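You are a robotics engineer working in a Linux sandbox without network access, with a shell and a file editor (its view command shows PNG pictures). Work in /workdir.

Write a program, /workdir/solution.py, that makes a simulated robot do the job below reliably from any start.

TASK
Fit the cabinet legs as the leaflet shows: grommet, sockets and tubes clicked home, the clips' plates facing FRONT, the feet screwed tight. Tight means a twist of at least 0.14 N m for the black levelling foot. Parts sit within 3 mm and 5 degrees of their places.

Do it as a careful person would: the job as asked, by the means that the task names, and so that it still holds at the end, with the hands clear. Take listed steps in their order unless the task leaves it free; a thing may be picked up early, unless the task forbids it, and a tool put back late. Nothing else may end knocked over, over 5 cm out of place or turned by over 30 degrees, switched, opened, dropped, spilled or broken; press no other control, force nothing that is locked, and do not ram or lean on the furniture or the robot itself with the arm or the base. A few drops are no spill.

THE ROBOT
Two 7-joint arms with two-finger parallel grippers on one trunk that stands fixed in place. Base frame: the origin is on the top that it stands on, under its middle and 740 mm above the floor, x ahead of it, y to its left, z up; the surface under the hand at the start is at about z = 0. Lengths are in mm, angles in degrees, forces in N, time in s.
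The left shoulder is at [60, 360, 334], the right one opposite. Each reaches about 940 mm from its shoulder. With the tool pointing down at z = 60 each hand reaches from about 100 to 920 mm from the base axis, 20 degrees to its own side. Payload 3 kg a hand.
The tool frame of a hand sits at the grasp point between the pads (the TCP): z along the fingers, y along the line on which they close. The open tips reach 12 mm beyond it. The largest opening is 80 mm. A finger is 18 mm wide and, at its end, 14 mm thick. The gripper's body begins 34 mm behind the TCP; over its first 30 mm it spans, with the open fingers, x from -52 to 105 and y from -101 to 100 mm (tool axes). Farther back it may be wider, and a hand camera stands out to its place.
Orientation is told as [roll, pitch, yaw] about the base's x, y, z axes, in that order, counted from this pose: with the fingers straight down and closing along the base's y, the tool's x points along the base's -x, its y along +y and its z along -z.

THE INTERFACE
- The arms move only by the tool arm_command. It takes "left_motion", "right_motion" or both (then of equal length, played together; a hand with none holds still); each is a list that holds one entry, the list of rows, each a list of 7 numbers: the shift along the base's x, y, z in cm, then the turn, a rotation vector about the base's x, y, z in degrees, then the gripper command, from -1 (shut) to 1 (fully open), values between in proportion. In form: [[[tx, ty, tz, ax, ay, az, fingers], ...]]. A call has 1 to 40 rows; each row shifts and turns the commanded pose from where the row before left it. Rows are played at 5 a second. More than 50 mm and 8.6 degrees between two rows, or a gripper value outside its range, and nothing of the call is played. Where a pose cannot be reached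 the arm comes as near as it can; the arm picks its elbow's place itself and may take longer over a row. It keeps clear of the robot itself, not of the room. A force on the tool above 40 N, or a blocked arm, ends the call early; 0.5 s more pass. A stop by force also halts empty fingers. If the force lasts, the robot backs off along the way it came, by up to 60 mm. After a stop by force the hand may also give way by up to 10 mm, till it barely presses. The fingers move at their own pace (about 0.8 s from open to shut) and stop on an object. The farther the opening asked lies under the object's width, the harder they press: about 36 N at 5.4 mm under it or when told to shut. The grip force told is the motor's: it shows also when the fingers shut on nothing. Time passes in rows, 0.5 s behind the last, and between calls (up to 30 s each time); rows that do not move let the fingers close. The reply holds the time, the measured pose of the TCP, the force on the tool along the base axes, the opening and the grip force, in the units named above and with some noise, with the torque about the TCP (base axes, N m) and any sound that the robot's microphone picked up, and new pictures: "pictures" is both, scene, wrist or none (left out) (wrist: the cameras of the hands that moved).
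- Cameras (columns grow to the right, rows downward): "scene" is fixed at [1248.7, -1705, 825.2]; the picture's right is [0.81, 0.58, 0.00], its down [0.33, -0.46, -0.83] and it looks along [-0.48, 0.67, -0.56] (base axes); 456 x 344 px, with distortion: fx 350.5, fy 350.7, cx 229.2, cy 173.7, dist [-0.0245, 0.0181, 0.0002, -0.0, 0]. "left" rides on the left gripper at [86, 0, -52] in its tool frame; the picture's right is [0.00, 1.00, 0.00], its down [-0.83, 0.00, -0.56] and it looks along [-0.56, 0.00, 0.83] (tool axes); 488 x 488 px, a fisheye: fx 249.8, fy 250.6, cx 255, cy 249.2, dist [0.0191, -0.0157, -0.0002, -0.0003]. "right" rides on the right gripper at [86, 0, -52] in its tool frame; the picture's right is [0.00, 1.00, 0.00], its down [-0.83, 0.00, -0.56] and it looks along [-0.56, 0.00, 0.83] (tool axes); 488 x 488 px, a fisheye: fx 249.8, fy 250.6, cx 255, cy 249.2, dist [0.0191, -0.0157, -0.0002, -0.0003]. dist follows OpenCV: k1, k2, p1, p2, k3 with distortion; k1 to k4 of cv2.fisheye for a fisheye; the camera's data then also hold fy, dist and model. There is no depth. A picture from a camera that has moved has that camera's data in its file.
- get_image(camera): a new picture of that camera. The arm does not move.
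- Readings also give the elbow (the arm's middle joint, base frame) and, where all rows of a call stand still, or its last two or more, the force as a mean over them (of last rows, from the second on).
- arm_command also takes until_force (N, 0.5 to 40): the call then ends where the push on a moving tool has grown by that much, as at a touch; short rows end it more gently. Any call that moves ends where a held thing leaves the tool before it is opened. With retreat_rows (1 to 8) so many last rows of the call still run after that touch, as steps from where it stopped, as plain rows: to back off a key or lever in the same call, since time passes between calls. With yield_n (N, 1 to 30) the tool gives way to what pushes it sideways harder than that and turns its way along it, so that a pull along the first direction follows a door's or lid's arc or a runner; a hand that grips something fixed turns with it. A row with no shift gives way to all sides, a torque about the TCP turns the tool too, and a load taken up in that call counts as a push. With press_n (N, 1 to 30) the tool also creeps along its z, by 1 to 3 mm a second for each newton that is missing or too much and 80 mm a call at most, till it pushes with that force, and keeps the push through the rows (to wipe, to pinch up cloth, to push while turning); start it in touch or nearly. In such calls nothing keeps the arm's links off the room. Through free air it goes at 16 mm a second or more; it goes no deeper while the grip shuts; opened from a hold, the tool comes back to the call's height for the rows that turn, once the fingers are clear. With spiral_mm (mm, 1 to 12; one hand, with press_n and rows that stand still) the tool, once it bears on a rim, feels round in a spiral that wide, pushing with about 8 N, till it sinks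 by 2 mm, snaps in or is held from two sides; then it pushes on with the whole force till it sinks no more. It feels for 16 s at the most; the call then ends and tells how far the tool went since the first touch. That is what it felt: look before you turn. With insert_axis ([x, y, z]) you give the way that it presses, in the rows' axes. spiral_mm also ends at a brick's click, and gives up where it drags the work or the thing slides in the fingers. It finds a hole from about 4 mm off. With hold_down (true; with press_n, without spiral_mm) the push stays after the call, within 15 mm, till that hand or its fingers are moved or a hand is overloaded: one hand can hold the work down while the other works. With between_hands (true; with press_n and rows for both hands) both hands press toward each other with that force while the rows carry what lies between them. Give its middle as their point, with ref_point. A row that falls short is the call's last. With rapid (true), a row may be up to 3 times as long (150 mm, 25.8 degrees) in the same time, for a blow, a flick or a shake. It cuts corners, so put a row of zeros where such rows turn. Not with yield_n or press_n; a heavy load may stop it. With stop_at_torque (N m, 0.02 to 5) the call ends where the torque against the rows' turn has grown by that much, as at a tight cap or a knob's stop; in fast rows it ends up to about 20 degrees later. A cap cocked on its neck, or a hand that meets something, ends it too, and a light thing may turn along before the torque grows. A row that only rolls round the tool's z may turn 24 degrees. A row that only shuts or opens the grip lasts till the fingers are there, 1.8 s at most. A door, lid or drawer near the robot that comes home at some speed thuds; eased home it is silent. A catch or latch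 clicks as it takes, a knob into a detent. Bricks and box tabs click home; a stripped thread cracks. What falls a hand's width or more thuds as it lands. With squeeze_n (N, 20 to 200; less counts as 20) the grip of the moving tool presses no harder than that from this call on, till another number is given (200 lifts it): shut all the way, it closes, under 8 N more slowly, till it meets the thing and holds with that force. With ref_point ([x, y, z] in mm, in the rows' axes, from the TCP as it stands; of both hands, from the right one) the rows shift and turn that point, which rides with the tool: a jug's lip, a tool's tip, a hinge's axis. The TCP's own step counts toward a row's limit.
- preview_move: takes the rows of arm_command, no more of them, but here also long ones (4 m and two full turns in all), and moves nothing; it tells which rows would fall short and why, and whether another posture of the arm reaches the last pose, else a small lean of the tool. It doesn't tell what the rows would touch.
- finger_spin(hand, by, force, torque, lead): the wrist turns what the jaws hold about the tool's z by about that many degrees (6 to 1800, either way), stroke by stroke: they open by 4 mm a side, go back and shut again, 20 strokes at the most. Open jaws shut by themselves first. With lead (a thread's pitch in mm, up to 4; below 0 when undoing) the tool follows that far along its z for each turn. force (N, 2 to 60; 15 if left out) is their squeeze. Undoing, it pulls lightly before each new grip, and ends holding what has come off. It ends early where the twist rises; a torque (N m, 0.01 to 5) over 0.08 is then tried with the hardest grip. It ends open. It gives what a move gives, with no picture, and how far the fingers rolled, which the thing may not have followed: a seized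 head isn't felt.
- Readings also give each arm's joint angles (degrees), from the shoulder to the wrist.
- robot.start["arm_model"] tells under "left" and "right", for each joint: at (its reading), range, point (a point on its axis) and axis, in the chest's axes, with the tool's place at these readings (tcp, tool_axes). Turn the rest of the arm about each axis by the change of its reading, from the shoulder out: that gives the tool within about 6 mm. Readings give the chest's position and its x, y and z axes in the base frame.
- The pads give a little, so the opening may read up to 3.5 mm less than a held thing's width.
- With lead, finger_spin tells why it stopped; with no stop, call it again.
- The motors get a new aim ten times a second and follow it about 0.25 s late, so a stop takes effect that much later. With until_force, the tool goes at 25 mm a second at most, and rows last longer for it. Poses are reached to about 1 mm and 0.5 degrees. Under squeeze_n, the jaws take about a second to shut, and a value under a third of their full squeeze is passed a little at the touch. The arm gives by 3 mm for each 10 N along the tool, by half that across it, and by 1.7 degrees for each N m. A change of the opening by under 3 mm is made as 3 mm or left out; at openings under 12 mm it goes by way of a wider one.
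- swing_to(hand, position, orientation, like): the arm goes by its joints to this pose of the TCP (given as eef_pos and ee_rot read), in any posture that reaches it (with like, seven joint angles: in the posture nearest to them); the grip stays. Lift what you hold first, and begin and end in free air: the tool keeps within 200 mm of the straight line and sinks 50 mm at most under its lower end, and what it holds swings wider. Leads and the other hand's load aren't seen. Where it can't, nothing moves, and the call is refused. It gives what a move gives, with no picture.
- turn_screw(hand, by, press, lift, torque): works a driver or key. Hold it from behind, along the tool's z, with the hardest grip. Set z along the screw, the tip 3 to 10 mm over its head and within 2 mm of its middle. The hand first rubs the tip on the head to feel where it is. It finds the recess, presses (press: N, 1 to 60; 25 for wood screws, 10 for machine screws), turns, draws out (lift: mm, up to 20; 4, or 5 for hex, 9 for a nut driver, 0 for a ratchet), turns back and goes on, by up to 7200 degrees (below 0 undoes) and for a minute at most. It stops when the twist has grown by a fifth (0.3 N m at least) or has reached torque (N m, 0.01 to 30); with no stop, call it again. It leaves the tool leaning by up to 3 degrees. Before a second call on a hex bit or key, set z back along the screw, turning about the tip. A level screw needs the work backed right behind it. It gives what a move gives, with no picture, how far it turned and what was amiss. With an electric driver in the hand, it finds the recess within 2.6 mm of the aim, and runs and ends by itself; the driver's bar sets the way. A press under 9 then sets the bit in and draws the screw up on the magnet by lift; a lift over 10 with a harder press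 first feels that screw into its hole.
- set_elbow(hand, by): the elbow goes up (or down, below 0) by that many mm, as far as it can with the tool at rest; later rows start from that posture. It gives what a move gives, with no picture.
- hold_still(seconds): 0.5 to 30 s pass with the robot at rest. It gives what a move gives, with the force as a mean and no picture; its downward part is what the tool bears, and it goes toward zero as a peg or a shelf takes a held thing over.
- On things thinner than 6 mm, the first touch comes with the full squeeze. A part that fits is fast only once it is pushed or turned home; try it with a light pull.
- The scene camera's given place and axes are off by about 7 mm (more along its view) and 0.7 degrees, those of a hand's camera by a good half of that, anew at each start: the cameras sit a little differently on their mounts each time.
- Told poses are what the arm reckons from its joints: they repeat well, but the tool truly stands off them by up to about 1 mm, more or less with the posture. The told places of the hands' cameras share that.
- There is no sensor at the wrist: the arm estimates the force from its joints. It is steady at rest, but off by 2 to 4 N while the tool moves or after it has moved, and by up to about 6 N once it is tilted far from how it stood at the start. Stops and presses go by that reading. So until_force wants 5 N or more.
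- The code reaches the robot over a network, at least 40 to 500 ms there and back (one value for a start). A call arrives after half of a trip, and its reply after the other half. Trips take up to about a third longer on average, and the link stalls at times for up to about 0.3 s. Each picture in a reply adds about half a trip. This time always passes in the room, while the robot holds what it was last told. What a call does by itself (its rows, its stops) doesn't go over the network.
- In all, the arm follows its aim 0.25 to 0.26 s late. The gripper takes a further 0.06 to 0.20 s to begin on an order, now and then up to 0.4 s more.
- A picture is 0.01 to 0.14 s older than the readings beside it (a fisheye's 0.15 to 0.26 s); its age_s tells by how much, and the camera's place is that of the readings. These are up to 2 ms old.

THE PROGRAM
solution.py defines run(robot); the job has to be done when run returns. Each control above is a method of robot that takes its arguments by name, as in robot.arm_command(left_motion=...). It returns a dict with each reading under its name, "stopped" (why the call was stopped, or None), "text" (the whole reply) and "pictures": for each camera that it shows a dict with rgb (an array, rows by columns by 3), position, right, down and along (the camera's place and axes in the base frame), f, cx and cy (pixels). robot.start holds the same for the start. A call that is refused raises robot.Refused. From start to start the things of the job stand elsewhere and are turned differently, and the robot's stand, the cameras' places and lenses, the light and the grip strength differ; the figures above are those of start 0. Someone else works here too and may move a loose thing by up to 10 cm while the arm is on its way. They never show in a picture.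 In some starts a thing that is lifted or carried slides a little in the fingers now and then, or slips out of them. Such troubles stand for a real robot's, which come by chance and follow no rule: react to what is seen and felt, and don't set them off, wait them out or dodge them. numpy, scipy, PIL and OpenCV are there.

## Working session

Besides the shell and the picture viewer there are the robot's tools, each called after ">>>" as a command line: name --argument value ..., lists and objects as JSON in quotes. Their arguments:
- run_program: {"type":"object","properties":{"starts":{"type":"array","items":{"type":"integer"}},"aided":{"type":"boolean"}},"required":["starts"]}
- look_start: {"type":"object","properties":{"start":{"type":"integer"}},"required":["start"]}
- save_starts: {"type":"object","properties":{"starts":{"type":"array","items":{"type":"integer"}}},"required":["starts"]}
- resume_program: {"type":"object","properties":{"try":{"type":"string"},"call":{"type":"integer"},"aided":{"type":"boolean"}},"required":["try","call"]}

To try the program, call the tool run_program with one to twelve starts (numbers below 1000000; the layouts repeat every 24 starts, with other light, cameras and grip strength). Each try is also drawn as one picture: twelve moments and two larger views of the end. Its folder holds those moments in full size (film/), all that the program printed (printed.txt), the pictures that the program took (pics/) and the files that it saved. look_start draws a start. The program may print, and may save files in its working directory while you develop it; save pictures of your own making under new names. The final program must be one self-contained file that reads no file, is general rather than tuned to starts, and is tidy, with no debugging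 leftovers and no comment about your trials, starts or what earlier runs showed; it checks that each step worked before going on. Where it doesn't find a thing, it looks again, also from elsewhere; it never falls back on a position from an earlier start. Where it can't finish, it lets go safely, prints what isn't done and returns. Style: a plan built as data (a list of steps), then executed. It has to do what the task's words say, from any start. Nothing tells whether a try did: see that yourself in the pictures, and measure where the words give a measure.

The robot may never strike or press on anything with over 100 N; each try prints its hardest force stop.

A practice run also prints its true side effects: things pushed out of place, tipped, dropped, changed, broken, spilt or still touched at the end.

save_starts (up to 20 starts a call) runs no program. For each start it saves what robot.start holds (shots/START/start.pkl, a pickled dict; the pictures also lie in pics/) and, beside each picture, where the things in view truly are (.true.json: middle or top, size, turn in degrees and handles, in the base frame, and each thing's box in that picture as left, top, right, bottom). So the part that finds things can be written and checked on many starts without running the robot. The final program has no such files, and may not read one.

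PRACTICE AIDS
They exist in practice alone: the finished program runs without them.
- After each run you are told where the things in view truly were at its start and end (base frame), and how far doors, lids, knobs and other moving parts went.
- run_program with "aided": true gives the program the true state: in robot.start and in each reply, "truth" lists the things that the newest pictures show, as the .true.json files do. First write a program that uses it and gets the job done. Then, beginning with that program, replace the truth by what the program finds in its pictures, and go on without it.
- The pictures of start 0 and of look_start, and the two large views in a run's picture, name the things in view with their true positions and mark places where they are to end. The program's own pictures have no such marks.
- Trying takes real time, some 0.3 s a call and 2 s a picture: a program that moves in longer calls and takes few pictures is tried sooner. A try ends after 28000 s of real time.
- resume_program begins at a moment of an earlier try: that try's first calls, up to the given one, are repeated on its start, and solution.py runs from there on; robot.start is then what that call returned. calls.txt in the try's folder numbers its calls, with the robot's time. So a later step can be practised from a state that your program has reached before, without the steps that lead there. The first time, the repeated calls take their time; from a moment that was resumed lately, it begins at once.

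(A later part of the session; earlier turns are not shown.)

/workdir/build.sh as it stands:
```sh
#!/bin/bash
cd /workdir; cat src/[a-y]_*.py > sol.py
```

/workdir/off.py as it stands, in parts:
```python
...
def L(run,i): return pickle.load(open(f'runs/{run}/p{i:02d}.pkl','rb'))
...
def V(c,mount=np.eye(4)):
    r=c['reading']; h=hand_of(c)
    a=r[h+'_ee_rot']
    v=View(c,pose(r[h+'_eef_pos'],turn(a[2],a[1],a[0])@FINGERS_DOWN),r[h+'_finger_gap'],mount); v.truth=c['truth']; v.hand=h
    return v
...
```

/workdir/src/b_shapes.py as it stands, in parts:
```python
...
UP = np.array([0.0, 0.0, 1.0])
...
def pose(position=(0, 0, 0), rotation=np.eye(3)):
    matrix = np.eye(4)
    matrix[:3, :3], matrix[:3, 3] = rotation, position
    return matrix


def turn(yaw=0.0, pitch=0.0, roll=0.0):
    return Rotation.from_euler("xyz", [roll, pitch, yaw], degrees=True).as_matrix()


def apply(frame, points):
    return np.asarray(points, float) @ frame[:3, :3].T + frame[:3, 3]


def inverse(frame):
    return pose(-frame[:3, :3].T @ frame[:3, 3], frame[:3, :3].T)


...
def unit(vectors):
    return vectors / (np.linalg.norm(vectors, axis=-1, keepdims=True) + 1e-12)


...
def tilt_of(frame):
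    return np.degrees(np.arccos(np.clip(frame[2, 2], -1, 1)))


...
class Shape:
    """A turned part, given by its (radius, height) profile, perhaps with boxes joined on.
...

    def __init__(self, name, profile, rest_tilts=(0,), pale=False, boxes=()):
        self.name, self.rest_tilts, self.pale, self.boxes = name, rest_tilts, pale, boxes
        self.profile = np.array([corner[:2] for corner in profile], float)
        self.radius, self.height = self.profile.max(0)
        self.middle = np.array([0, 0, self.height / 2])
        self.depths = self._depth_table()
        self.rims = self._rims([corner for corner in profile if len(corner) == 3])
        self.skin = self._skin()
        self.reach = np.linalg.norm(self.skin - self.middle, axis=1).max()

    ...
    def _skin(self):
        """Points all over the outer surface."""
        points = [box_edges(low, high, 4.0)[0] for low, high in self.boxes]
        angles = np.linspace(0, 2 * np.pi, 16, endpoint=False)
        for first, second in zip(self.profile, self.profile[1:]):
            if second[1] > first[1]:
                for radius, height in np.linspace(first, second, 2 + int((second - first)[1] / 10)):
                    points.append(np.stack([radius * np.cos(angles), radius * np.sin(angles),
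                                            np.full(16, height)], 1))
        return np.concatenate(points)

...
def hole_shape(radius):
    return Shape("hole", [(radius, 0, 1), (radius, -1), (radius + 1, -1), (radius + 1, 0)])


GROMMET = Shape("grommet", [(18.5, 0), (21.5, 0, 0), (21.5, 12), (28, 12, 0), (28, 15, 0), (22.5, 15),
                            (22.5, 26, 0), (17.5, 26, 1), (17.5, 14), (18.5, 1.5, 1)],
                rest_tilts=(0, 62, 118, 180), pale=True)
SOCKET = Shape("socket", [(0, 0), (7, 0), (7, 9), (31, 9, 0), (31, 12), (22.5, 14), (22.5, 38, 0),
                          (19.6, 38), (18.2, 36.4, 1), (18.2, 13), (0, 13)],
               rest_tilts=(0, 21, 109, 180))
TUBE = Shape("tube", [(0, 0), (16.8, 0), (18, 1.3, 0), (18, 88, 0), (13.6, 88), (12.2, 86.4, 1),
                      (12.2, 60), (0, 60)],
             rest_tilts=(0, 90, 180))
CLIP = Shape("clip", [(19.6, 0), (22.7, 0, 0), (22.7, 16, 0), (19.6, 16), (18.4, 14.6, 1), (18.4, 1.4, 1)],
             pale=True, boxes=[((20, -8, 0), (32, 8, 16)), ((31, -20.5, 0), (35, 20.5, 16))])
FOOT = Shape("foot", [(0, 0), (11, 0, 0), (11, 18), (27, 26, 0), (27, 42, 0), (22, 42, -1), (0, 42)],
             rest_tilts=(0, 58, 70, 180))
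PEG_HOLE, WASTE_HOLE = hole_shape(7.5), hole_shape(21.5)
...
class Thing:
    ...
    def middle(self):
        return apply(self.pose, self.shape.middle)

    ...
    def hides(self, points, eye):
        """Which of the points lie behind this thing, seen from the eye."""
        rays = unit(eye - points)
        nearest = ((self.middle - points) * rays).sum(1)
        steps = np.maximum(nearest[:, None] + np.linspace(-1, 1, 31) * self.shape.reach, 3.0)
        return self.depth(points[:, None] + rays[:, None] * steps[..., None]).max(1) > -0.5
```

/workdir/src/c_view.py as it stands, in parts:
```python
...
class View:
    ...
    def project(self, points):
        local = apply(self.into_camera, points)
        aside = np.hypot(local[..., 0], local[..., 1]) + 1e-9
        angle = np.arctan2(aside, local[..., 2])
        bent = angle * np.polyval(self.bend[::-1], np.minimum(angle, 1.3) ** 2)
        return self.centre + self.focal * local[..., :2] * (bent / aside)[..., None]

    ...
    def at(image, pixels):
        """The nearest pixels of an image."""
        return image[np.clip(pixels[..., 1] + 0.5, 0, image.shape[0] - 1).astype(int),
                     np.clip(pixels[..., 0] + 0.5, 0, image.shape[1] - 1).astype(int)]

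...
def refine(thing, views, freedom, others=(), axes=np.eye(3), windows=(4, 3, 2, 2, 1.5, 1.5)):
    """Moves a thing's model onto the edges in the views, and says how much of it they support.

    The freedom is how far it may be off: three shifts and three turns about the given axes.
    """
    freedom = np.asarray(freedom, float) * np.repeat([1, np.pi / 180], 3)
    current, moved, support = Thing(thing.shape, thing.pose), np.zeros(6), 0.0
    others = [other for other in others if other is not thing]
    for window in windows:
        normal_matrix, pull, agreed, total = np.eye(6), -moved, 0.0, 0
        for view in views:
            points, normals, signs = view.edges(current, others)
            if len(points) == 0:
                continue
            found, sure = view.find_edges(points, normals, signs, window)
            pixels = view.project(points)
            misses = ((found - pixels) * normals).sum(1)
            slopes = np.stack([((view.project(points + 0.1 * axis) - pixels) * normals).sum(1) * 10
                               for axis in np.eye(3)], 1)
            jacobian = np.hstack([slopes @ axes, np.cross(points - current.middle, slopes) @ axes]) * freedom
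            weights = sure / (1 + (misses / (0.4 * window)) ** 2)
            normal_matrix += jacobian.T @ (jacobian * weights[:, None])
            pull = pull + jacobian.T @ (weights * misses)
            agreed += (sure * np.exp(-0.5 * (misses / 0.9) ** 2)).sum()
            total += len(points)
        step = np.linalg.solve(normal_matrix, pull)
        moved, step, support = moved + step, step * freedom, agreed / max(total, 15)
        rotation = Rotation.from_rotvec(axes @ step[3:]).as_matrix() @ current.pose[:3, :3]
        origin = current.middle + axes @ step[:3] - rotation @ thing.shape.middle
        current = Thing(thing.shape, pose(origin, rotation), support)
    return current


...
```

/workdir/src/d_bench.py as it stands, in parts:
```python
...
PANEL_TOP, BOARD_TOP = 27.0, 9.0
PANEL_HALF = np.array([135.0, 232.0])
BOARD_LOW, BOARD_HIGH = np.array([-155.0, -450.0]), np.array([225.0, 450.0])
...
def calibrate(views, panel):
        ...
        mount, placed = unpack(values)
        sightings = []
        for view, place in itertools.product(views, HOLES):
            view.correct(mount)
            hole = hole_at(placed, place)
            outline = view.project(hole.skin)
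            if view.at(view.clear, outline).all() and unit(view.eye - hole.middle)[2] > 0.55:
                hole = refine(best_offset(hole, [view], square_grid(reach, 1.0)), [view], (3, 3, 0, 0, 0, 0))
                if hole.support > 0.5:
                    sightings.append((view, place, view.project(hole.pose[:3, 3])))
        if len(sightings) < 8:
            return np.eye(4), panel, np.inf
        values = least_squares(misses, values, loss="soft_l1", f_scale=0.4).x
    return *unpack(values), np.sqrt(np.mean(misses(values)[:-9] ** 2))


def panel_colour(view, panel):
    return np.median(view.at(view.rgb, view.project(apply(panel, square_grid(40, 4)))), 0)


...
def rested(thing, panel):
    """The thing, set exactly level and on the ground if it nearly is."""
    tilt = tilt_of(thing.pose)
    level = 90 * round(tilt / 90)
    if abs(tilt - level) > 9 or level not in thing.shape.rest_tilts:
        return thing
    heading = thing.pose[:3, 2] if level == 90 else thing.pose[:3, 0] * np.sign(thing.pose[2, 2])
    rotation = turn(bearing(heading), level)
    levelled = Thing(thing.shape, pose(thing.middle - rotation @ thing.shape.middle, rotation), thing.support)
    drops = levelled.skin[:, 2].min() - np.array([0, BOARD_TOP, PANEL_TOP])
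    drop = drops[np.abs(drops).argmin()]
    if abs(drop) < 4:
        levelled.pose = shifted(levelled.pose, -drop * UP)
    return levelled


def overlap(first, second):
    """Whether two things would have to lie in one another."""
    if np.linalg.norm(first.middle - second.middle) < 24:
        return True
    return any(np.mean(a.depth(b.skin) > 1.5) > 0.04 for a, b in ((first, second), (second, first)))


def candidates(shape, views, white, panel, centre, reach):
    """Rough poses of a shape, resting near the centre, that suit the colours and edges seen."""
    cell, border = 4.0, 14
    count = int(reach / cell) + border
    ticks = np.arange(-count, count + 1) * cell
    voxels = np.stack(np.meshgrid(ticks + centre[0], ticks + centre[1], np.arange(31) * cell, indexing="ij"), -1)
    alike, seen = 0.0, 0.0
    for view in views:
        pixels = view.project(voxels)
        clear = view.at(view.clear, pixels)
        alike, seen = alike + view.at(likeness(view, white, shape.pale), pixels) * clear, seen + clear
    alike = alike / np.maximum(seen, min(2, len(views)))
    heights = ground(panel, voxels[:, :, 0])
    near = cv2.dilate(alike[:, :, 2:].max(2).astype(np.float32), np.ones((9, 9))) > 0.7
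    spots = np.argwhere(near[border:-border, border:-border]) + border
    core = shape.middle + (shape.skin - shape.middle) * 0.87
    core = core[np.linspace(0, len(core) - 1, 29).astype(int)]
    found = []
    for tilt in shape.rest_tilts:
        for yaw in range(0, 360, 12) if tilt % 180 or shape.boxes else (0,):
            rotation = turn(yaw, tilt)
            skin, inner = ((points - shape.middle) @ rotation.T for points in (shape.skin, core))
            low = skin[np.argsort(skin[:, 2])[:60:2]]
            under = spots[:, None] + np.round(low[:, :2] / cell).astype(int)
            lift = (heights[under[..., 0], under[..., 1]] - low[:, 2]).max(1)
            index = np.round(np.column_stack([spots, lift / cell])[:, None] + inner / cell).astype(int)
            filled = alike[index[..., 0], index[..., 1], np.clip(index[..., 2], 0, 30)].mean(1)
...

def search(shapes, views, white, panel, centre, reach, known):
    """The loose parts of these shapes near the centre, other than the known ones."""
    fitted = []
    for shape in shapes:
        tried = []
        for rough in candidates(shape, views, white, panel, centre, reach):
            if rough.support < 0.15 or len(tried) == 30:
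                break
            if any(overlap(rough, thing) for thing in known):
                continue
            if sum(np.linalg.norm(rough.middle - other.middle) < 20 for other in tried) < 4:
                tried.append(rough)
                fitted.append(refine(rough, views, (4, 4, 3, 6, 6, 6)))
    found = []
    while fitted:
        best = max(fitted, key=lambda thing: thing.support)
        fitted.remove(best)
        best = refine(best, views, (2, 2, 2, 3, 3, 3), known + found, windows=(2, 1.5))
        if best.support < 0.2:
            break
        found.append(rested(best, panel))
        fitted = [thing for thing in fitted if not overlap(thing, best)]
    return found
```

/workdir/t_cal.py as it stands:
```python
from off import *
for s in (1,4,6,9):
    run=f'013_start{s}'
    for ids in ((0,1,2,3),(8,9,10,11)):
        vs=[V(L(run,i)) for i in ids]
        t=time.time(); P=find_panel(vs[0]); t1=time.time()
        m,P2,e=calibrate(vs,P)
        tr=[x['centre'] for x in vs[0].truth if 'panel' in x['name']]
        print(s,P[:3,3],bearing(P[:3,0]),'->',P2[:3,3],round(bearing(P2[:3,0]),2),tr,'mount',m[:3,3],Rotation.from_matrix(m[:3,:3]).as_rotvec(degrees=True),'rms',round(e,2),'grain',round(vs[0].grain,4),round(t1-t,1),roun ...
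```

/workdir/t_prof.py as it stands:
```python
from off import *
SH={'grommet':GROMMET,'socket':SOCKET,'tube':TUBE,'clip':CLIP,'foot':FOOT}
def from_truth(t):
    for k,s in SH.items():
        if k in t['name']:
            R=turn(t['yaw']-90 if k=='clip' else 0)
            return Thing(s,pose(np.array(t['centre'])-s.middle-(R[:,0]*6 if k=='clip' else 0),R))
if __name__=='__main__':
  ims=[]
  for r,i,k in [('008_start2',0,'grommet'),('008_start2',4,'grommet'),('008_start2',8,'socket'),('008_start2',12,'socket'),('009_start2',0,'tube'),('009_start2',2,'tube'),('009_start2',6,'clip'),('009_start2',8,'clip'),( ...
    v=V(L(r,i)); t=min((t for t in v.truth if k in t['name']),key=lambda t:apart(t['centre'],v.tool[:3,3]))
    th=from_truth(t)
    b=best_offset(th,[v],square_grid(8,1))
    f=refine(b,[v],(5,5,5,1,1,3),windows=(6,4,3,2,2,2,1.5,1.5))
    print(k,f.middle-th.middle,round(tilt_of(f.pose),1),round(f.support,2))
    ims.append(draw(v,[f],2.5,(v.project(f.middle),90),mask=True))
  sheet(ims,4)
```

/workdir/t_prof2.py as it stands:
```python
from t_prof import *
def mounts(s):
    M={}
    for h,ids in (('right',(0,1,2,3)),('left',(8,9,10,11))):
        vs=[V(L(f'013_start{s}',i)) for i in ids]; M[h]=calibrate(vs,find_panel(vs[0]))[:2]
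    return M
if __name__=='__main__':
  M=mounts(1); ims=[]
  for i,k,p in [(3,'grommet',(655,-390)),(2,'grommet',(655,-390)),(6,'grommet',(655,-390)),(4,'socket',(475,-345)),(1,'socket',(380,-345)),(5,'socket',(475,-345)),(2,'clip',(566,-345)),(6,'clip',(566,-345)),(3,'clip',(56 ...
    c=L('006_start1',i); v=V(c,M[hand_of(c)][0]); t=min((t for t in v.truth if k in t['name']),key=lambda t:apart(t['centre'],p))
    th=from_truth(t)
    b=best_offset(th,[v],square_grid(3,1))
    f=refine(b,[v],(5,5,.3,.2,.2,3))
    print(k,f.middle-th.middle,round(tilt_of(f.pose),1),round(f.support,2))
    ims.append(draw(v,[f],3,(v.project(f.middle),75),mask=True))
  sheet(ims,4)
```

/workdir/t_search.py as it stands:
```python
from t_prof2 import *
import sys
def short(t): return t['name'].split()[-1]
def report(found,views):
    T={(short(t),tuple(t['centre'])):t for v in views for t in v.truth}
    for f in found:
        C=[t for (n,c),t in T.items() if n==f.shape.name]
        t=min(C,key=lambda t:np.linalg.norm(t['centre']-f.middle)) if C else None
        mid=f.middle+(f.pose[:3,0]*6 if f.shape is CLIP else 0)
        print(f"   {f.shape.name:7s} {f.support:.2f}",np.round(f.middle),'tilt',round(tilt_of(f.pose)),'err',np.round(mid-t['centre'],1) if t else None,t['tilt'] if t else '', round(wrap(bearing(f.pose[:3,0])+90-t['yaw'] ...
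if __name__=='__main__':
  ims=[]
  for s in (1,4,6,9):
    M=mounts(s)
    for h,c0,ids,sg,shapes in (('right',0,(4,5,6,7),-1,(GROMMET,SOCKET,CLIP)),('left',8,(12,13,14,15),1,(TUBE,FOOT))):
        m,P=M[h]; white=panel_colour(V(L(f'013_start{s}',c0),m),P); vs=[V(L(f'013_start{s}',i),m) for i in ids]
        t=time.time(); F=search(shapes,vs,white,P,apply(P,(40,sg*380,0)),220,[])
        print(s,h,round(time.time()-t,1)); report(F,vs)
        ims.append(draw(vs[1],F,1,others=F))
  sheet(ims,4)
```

```bash
cd /workdir; python3 - <<'E'
s=open('src/c_view.py').read()
s=s.replace('''        normal_matrix, pull, agreed, total = np.eye(6), -moved, 0.0, 0
''','''        normal_matrix, pull, agreed, total = np.eye(6), -moved, np.zeros((2, 2)), 4 * np.eye(2)
''')
s=s.replace('''            agreed += (sure * np.exp(-0.5 * (misses / 0.9) ** 2)).sum()
            total += len(points)
        step = np.linalg.solve(normal_matrix, pull)
        moved, step, support = moved + step, step * freedom, agreed / max(total, 15)
''','''            facing = unit(slopes)[:, :2]
            agreed += facing.T @ (facing * (sure * np.exp(-0.5 * (misses / 0.9) ** 2))[:, None])
            total += facing.T @ facing
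        weakest, strongest = np.sort(np.linalg.eigvals(np.linalg.solve(total, agreed)).real)
        step = np.linalg.solve(normal_matrix, pull)
        moved, step, support = moved + step, step * freedom, 0.75 * weakest + 0.25 * strongest
''')
s=s.replace("current, moved, support = Thing(thing.shape, thing.pose), np.zeros(6), 0.0","current, moved = Thing(thing.shape, thing.pose), np.zeros(6)")
open('src/c_view.py','w').write(s)

s=open('src/b_shapes.py').read()
s=s.replace('''            if second[1] > first[1]:
                for radius, height in np.linspace(first, second, 2 + int((second - first)[1] / 10)):
                    points.append(np.stack([radius * np.cos(angles), radius * np.sin(angles),
                                            np.full(16, height)], 1))
''','''            if second[1] >= first[1]:
                count = 1 + int(np.linalg.norm(second - first) / 10)
                for radius, height in np.linspace(second, first, count, endpoint=False):
                    points.append(np.stack([radius * np.cos(angles), radius * np.sin(angles),
                                            np.full(16, height)], 1))
''')
s=s.replace('''    def __init__(self, name, profile, rest_tilts=(0,), pale=False, boxes=()):
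        self.name, self.rest_tilts, self.pale, self.boxes = name, rest_tilts, pale, boxes
''','''    def __init__(self, name, profile, usual_tilts=(0,), fallen_tilts=(), pale=False, boxes=()):
        self.name, self.pale, self.boxes = name, pale, boxes
        self.usual_tilts, self.fallen_tilts = usual_tilts, fallen_tilts
''')
s=s.replace("rest_tilts=(0, 62, 118, 180)","fallen_tilts=(62, 118, 180)").replace("rest_tilts=(0, 21, 109, 180)","fallen_tilts=(21, 109, 180)").replace("rest_tilts=(0, 90, 180)","usual_tilts=(0, 90)").replace("rest_tilts=(0, 58, 70, 180)","usual_tilts=(0, 63), fallen_tilts=(75, 90, 180)")
s=s.replace('''return Shape("hole", [(radius, 0, 1), (radius, -1), (radius + 1, -1), (radius + 1, 0)])''','''return Shape("hole", [(radius, -1), (radius + 1, -1), (radius + 1, 0), (radius, 0, 1)])''')
open('src/b_shapes.py','w').write(s)

s=open('src/d_bench.py').read()
s=s.replace("abs(tilt - level) > 9 or level not in thing.shape.rest_tilts:","abs(tilt - level) > 9 or level not in thing.shape.usual_tilts + thing.shape.fallen_tilts:")
s=s.replace("def candidates(shape, views, white, panel, centre, reach):","def candidates(shape, tilts, views, white, panel, centre, reach):")
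s=s.replace("for tilt in shape.rest_tilts:","for tilt in tilts:")
s=s.replace('''np.ones((9, 9))) > 0.7
''','''np.ones((9, 9))) > 0.7
    near &= apply(inverse(panel), voxels[:, :, 0])[..., 0] < BENCH_FRONT
''')
s=s.replace("PANEL_HALF = ","BENCH_FRONT = 234.0\nPANEL_HALF = ")
a=s.index('def search(')
s=s[:a]+'''def open_end_evidence(tube, views, others):
    """Above zero if the views show the tube's bore at its model's open end, below if at the other."""
    angles = np.linspace(0, 2 * np.pi, 24, endpoint=False)
    circle = np.stack([np.cos(angles), np.sin(angles), 0 * angles], 1)
    evidence = 0.0
    for view, (height, sense) in itertools.product(views, ((TUBE.height, 1), (0, -1))):
        face = apply(tube.pose, np.vstack([6 * circle, 15.3 * circle]) + height * UP)
        facing = sense * unit(view.eye - face.mean(0)) @ tube.pose[:3, 2]
        shown = view.at(view.clear, view.project(face))
        for other in others:
            shown &= other is tube or ~other.hides(face, view.eye)
        if facing > 0.3 and shown.mean() > 0.8:
            tones = view.at(view.tone, view.project(face)).mean(1)
            evidence += sense * facing * np.clip((np.median(tones[24:]) - np.median(tones[:24])) / 0.1 - 1, -1, 1)
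    return evidence


def flipped(thing):
    """The thing, end over end about its middle."""
    return Thing(thing.shape, thing.pose @ pose(2 * thing.shape.middle, turn(roll=180)), thing.support)


def search(wanted, views, white, panel, centre, reach, known, fallen=False):
    """Loose parts near the centre, other than the known ones: of each shape as many as wanted."""
    fitted = []
    for shape in (shape for shape, count in wanted.items() if count > 0):
        tried = []
        tilts = shape.usual_tilts + (shape.fallen_tilts if fallen else ())
        for rough in candidates(shape, tilts, views, white, panel, centre, reach):
            if rough.support < 0.15 or len(tried) == 36:
                break
            if (sum(np.linalg.norm(rough.middle - other.middle) < 20 for other in tried) < 5
                    and not any(overlap(rough, thing) for thing in known)):
                tried.append(rough)
                fitted.append(refine(rough, views, (4, 4, 3, 6, 6, 6)))
    found = []
    while fitted:
        best = max(fitted, key=lambda thing: thing.support)
        fitted.remove(best)
        if best.support < 0.25:
            break
        best = rested(refine(best, views, (2, 2, 2, 3, 3, 3), known + found, windows=(2, 1.5)), panel)
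        if (best.support > SEEN and not any(overlap(best, thing) for thing in known + found)
                and sum(thing.shape is best.shape for thing in found) < wanted[best.shape]):
            found.append(best)
    return [flipped(thing) if thing.shape is TUBE and open_end_evidence(thing, views, known + found) < 0
            else thing for thing in found]

'''
s=s.replace("BENCH_FRONT = ","SEEN = 0.36\nBENCH_FRONT = ")
open('src/d_bench.py','w').write(s)
s=open('t_search.py').read()
s=s.replace("F=search(shapes,","F=search({GROMMET:3,SOCKET:6,CLIP:4,TUBE:6,FOOT:6},").replace("report(F,vs)","print('  ',[(f.shape.name[:2],round(float(f.support),2),round(tilt_of(f.pose)))+((round(float(open_end_evidence(f,vs,F)),1),) if f.shape is TUBE else ()) for f in F])")
open('t_search.py','w').write(s)
E
./build.sh; python3 t_search.py; python3 - <<'E'
import pickle,numpy as np
A=np.array([[*d['left_eef_pos'],*d['right_eef_pos'],*d['left_ee_rot'],*d['right_ee_rot']] for d in (pickle.load(open(f'shots/{s}/start.pkl','rb')) for s in list(range(28))+[48,49])])
print(A.min(0),A.max(0),(A[:,1]-A[:,4]).min())
E
```

```text
1 right 17.1
   [('cl', 0.45, 0), ('cl', 0.45, 0), ('so', 0.44, 0), ('so', 0.43, 0), ('so', 0.42, 0), ('gr', 0.41, 0)]
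1 left 18.9
   [('fo', 0.64, 0), ('fo', 0.63, 0), ('tu', 0.62, 0, 2.8), ('fo', 0.59, 62), ('tu', 0.59, 0, 2.6), ('fo', 0.57, 62), ('tu', 0.56, 90, 0.3), ('tu', 0.51, 90, 0.0)]
4 right 22.7
   [('gr', 0.81, 0), ('cl', 0.75, 0), ('cl', 0.75, 0), ('so', 0.72, 0), ('so', 0.72, 0), ('so', 0.7, 0), ('so', 0.69, 0)]
4 left 19.2
   [('tu', 0.69, 0, 2.6), ('fo', 0.66, 0), ('fo', 0.65, 0), ('fo', 0.62, 0), ('fo', 0.61, 0), ('tu', 0.59, 0, 2.6), ('tu', 0.56, 90, 0.0), ('tu', 0.52, 90, 0.1)]
6 right 18.4
   [('gr', 0.66, 0), ('cl', 0.62, 0), ('cl', 0.61, 0), ('so', 0.59, 0), ('so', 0.57, 0), ('so', 0.53, 0), ('so', 0.51, 0)]
6 left 19.6
   [('fo', 0.44, 0), ('tu', 0.42, 0, 2.6), ('fo', 0.41, 0), ('tu', 0.41, 90, 0.0), ('fo', 0.41, 0), ('fo', 0.4, 0)]
9 right 16.6
   [('so', 0.52, 0), ('so', 0.5, 0), ('gr', 0.49, 0), ('so', 0.46, 0), ('cl', 0.46, 0), ('cl', 0.44, 0), ('so', 0.43, 0)]
9 left 23.8
   [('tu', 0.49, 90, 0.0), ('fo', 0.48, 0), ('fo', 0.51, 0), ('fo', 0.46, 0), ('tu', 0.45, 90, 0.3), ('fo', 0.44, 0), ('tu', 0.44, 90, 0.2), ('tu', 0.39, 90, 0.0)]
[ 3.061e+02  3.307e+02  2.523e+02  4.780e+02 -1.303e+02  2.531e+02
 -1.000e-01 -1.000e-01 -2.000e-01 -1.000e-01 -2.000e-01  0.000e+00] [5.687e+02 5.465e+02 3.594e+02 6.655e+02 1.037e+02 3.567e+02 2.000e-01
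 1.000e-01 2.000e-01 1.000e-01 1.000e-01 3.000e-01] 376.4
```

```bash
cd /workdir; sed -i 's/np.zeros((2, 2)), 4 \* np.eye(2)/np.zeros((2, 2)), 2 * np.eye(2)/' src/c_view.py; sed -i 's/if hole.support > 0.5:/if hole.support > SEEN:/' src/d_bench.py; ./build.sh; python3 t_cal.py | cut -c1-150; python3 - <<'E' 2>&1 | head -30
import cProfile,pstats
from t_prof2 import *
s=6;M=mounts(s); m,P=M['left']; white=panel_colour(V(L(f'013_start{s}',8),m),P); vs=[V(L(f'013_start{s}',i),m) for i in (12,13,14,15)]
pr=cProfile.Profile(); pr.enable()
F=search({GROMMET:3,SOCKET:6,CLIP:4,TUBE:6,FOOT:6},vs,white,P,apply(P,(40,380,0)),220,[])
pr.disable(); print([(f.shape.name[:2],round(float(f.support),2),round(tilt_of(f.pose))) for f in F]); pstats.Stats(pr).sort_stats('cumtime').print_stats(12)
E
```

```text
1 [479.7 -45.6  27. ] 0.0 -> [479.25 -39.87  27.  ] -0.11 [[480.0, -40.0, 18.0]] mount [ 4.37  0.15 -1.44] [-0.04  0.23 -0.02] rms 0.22 grain 0.0254 0
1 [474.2 -46.9  27. ] 0.0 -> [480.09 -40.03  27.  ] 0.08 [[480.0, -40.0, 18.0]] mount [3.72 2.13 5.28] [-0.26  0.4  -0.3 ] rms 0.21 grain 0.0175 0.1 0
4 [473.4   9.4  27. ] 0.0 -> [479.09  10.14  27.  ] -0.0 [[480.0, 10.0, 18.0]] mount [ 1.83  2.65 -5.2 ] [-0.81  0.02 -0.31] rms 0.15 grain 0.0195 0.1
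4 [476.39   2.45  27.  ] 1.0 -> [480.09  10.    27.  ] 0.49 [[480.0, 10.0, 18.0]] mount [7.   3.05 1.22] [-0.    0.17 -0.01] rms 0.29 grain 0.019 0.1 
6 [477.4 112.5  27. ] 0.0 -> [478.48 110.91  27.  ] -0.01 [[480.0, 110.0, 18.0]] mount [-0.08  0.64 -0.81] [-0.22 -0.11 -0.09] rms 0.18 grain 0.0218 0
6 [473.69 113.85  27.  ] 1.0 -> [480.48 110.81  27.  ] 0.29 [[480.0, 110.0, 18.0]] mount [-2.24  1.27  2.18] [-0.62 -0.21  0.25] rms 0.23 grain 0.0159
9 [478.  -91.1  27. ] 0.0 -> [481.71 -89.6   27.  ] 0.23 [[480.0, -90.0, 18.0]] mount [ 2.84 -0.7   7.92] [-0.08 -0.16 -0.47] rms 0.23 grain 0.0194 0.
9 [481.8 -94.5  27. ] 0.0 -> [480.58 -89.97  27.  ] 0.26 [[480.0, -90.0, 18.0]] mount [ 0.39 -3.86 -0.16] [-0.29  0.3   0.26] rms 0.13 grain 0.0171 0.
[('fo', 0.7, 0), ('tu', 0.68, 0), ('fo', 0.68, 0), ('tu', 0.68, 0), ('fo', 0.68, 0), ('fo', 0.68, 0), ('tu', 0.6, 90), ('tu', 0.41, 104)]
         5337728 function calls (5337660 primitive calls) in 22.542 seconds

   Ordered by: cumulative time
   List reduced from 238 to 12 due to restriction <12>

   ncalls  tottime  percall  cumtime  percall filename:lineno(function)
        1    0.005    0.005   22.544   22.544 /workdir/sol.py:552(search)
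        5    0.289    0.058   17.981    3.596 /workdir/sol.py:492(candidates)
     2154    0.047    0.000   16.531    0.008 /workdir/sol.py:363(best_offset)
    11128    0.320    0.000   14.773    0.001 /workdir/sol.py:287(edges)
    11128    1.999    0.000   11.618    0.001 /workdir/sol.py:157(edges)
    14952    1.769    0.000    8.512    0.001 /workdir/sol.py:146(depth)
     9272    1.361    0.000    6.491    0.001 /workdir/sol.py:69(box_depth)
   192337    6.243    0.000    6.243    0.000 {method 'reduce' of 'numpy.ufunc' objects}
     8616    0.633    0.000    4.659    0.001 /workdir/sol.py:302(agreement)
      146    0.182    0.001    4.468    0.031 /workdir/sol.py:328(refine)
    54218    2.481    0.000    3.966    0.000 /workdir/sol.py:262(project)
    26342    0.015    0.000    3.734    0.000 {method 'max' of 'numpy.ndarray' objects}
```

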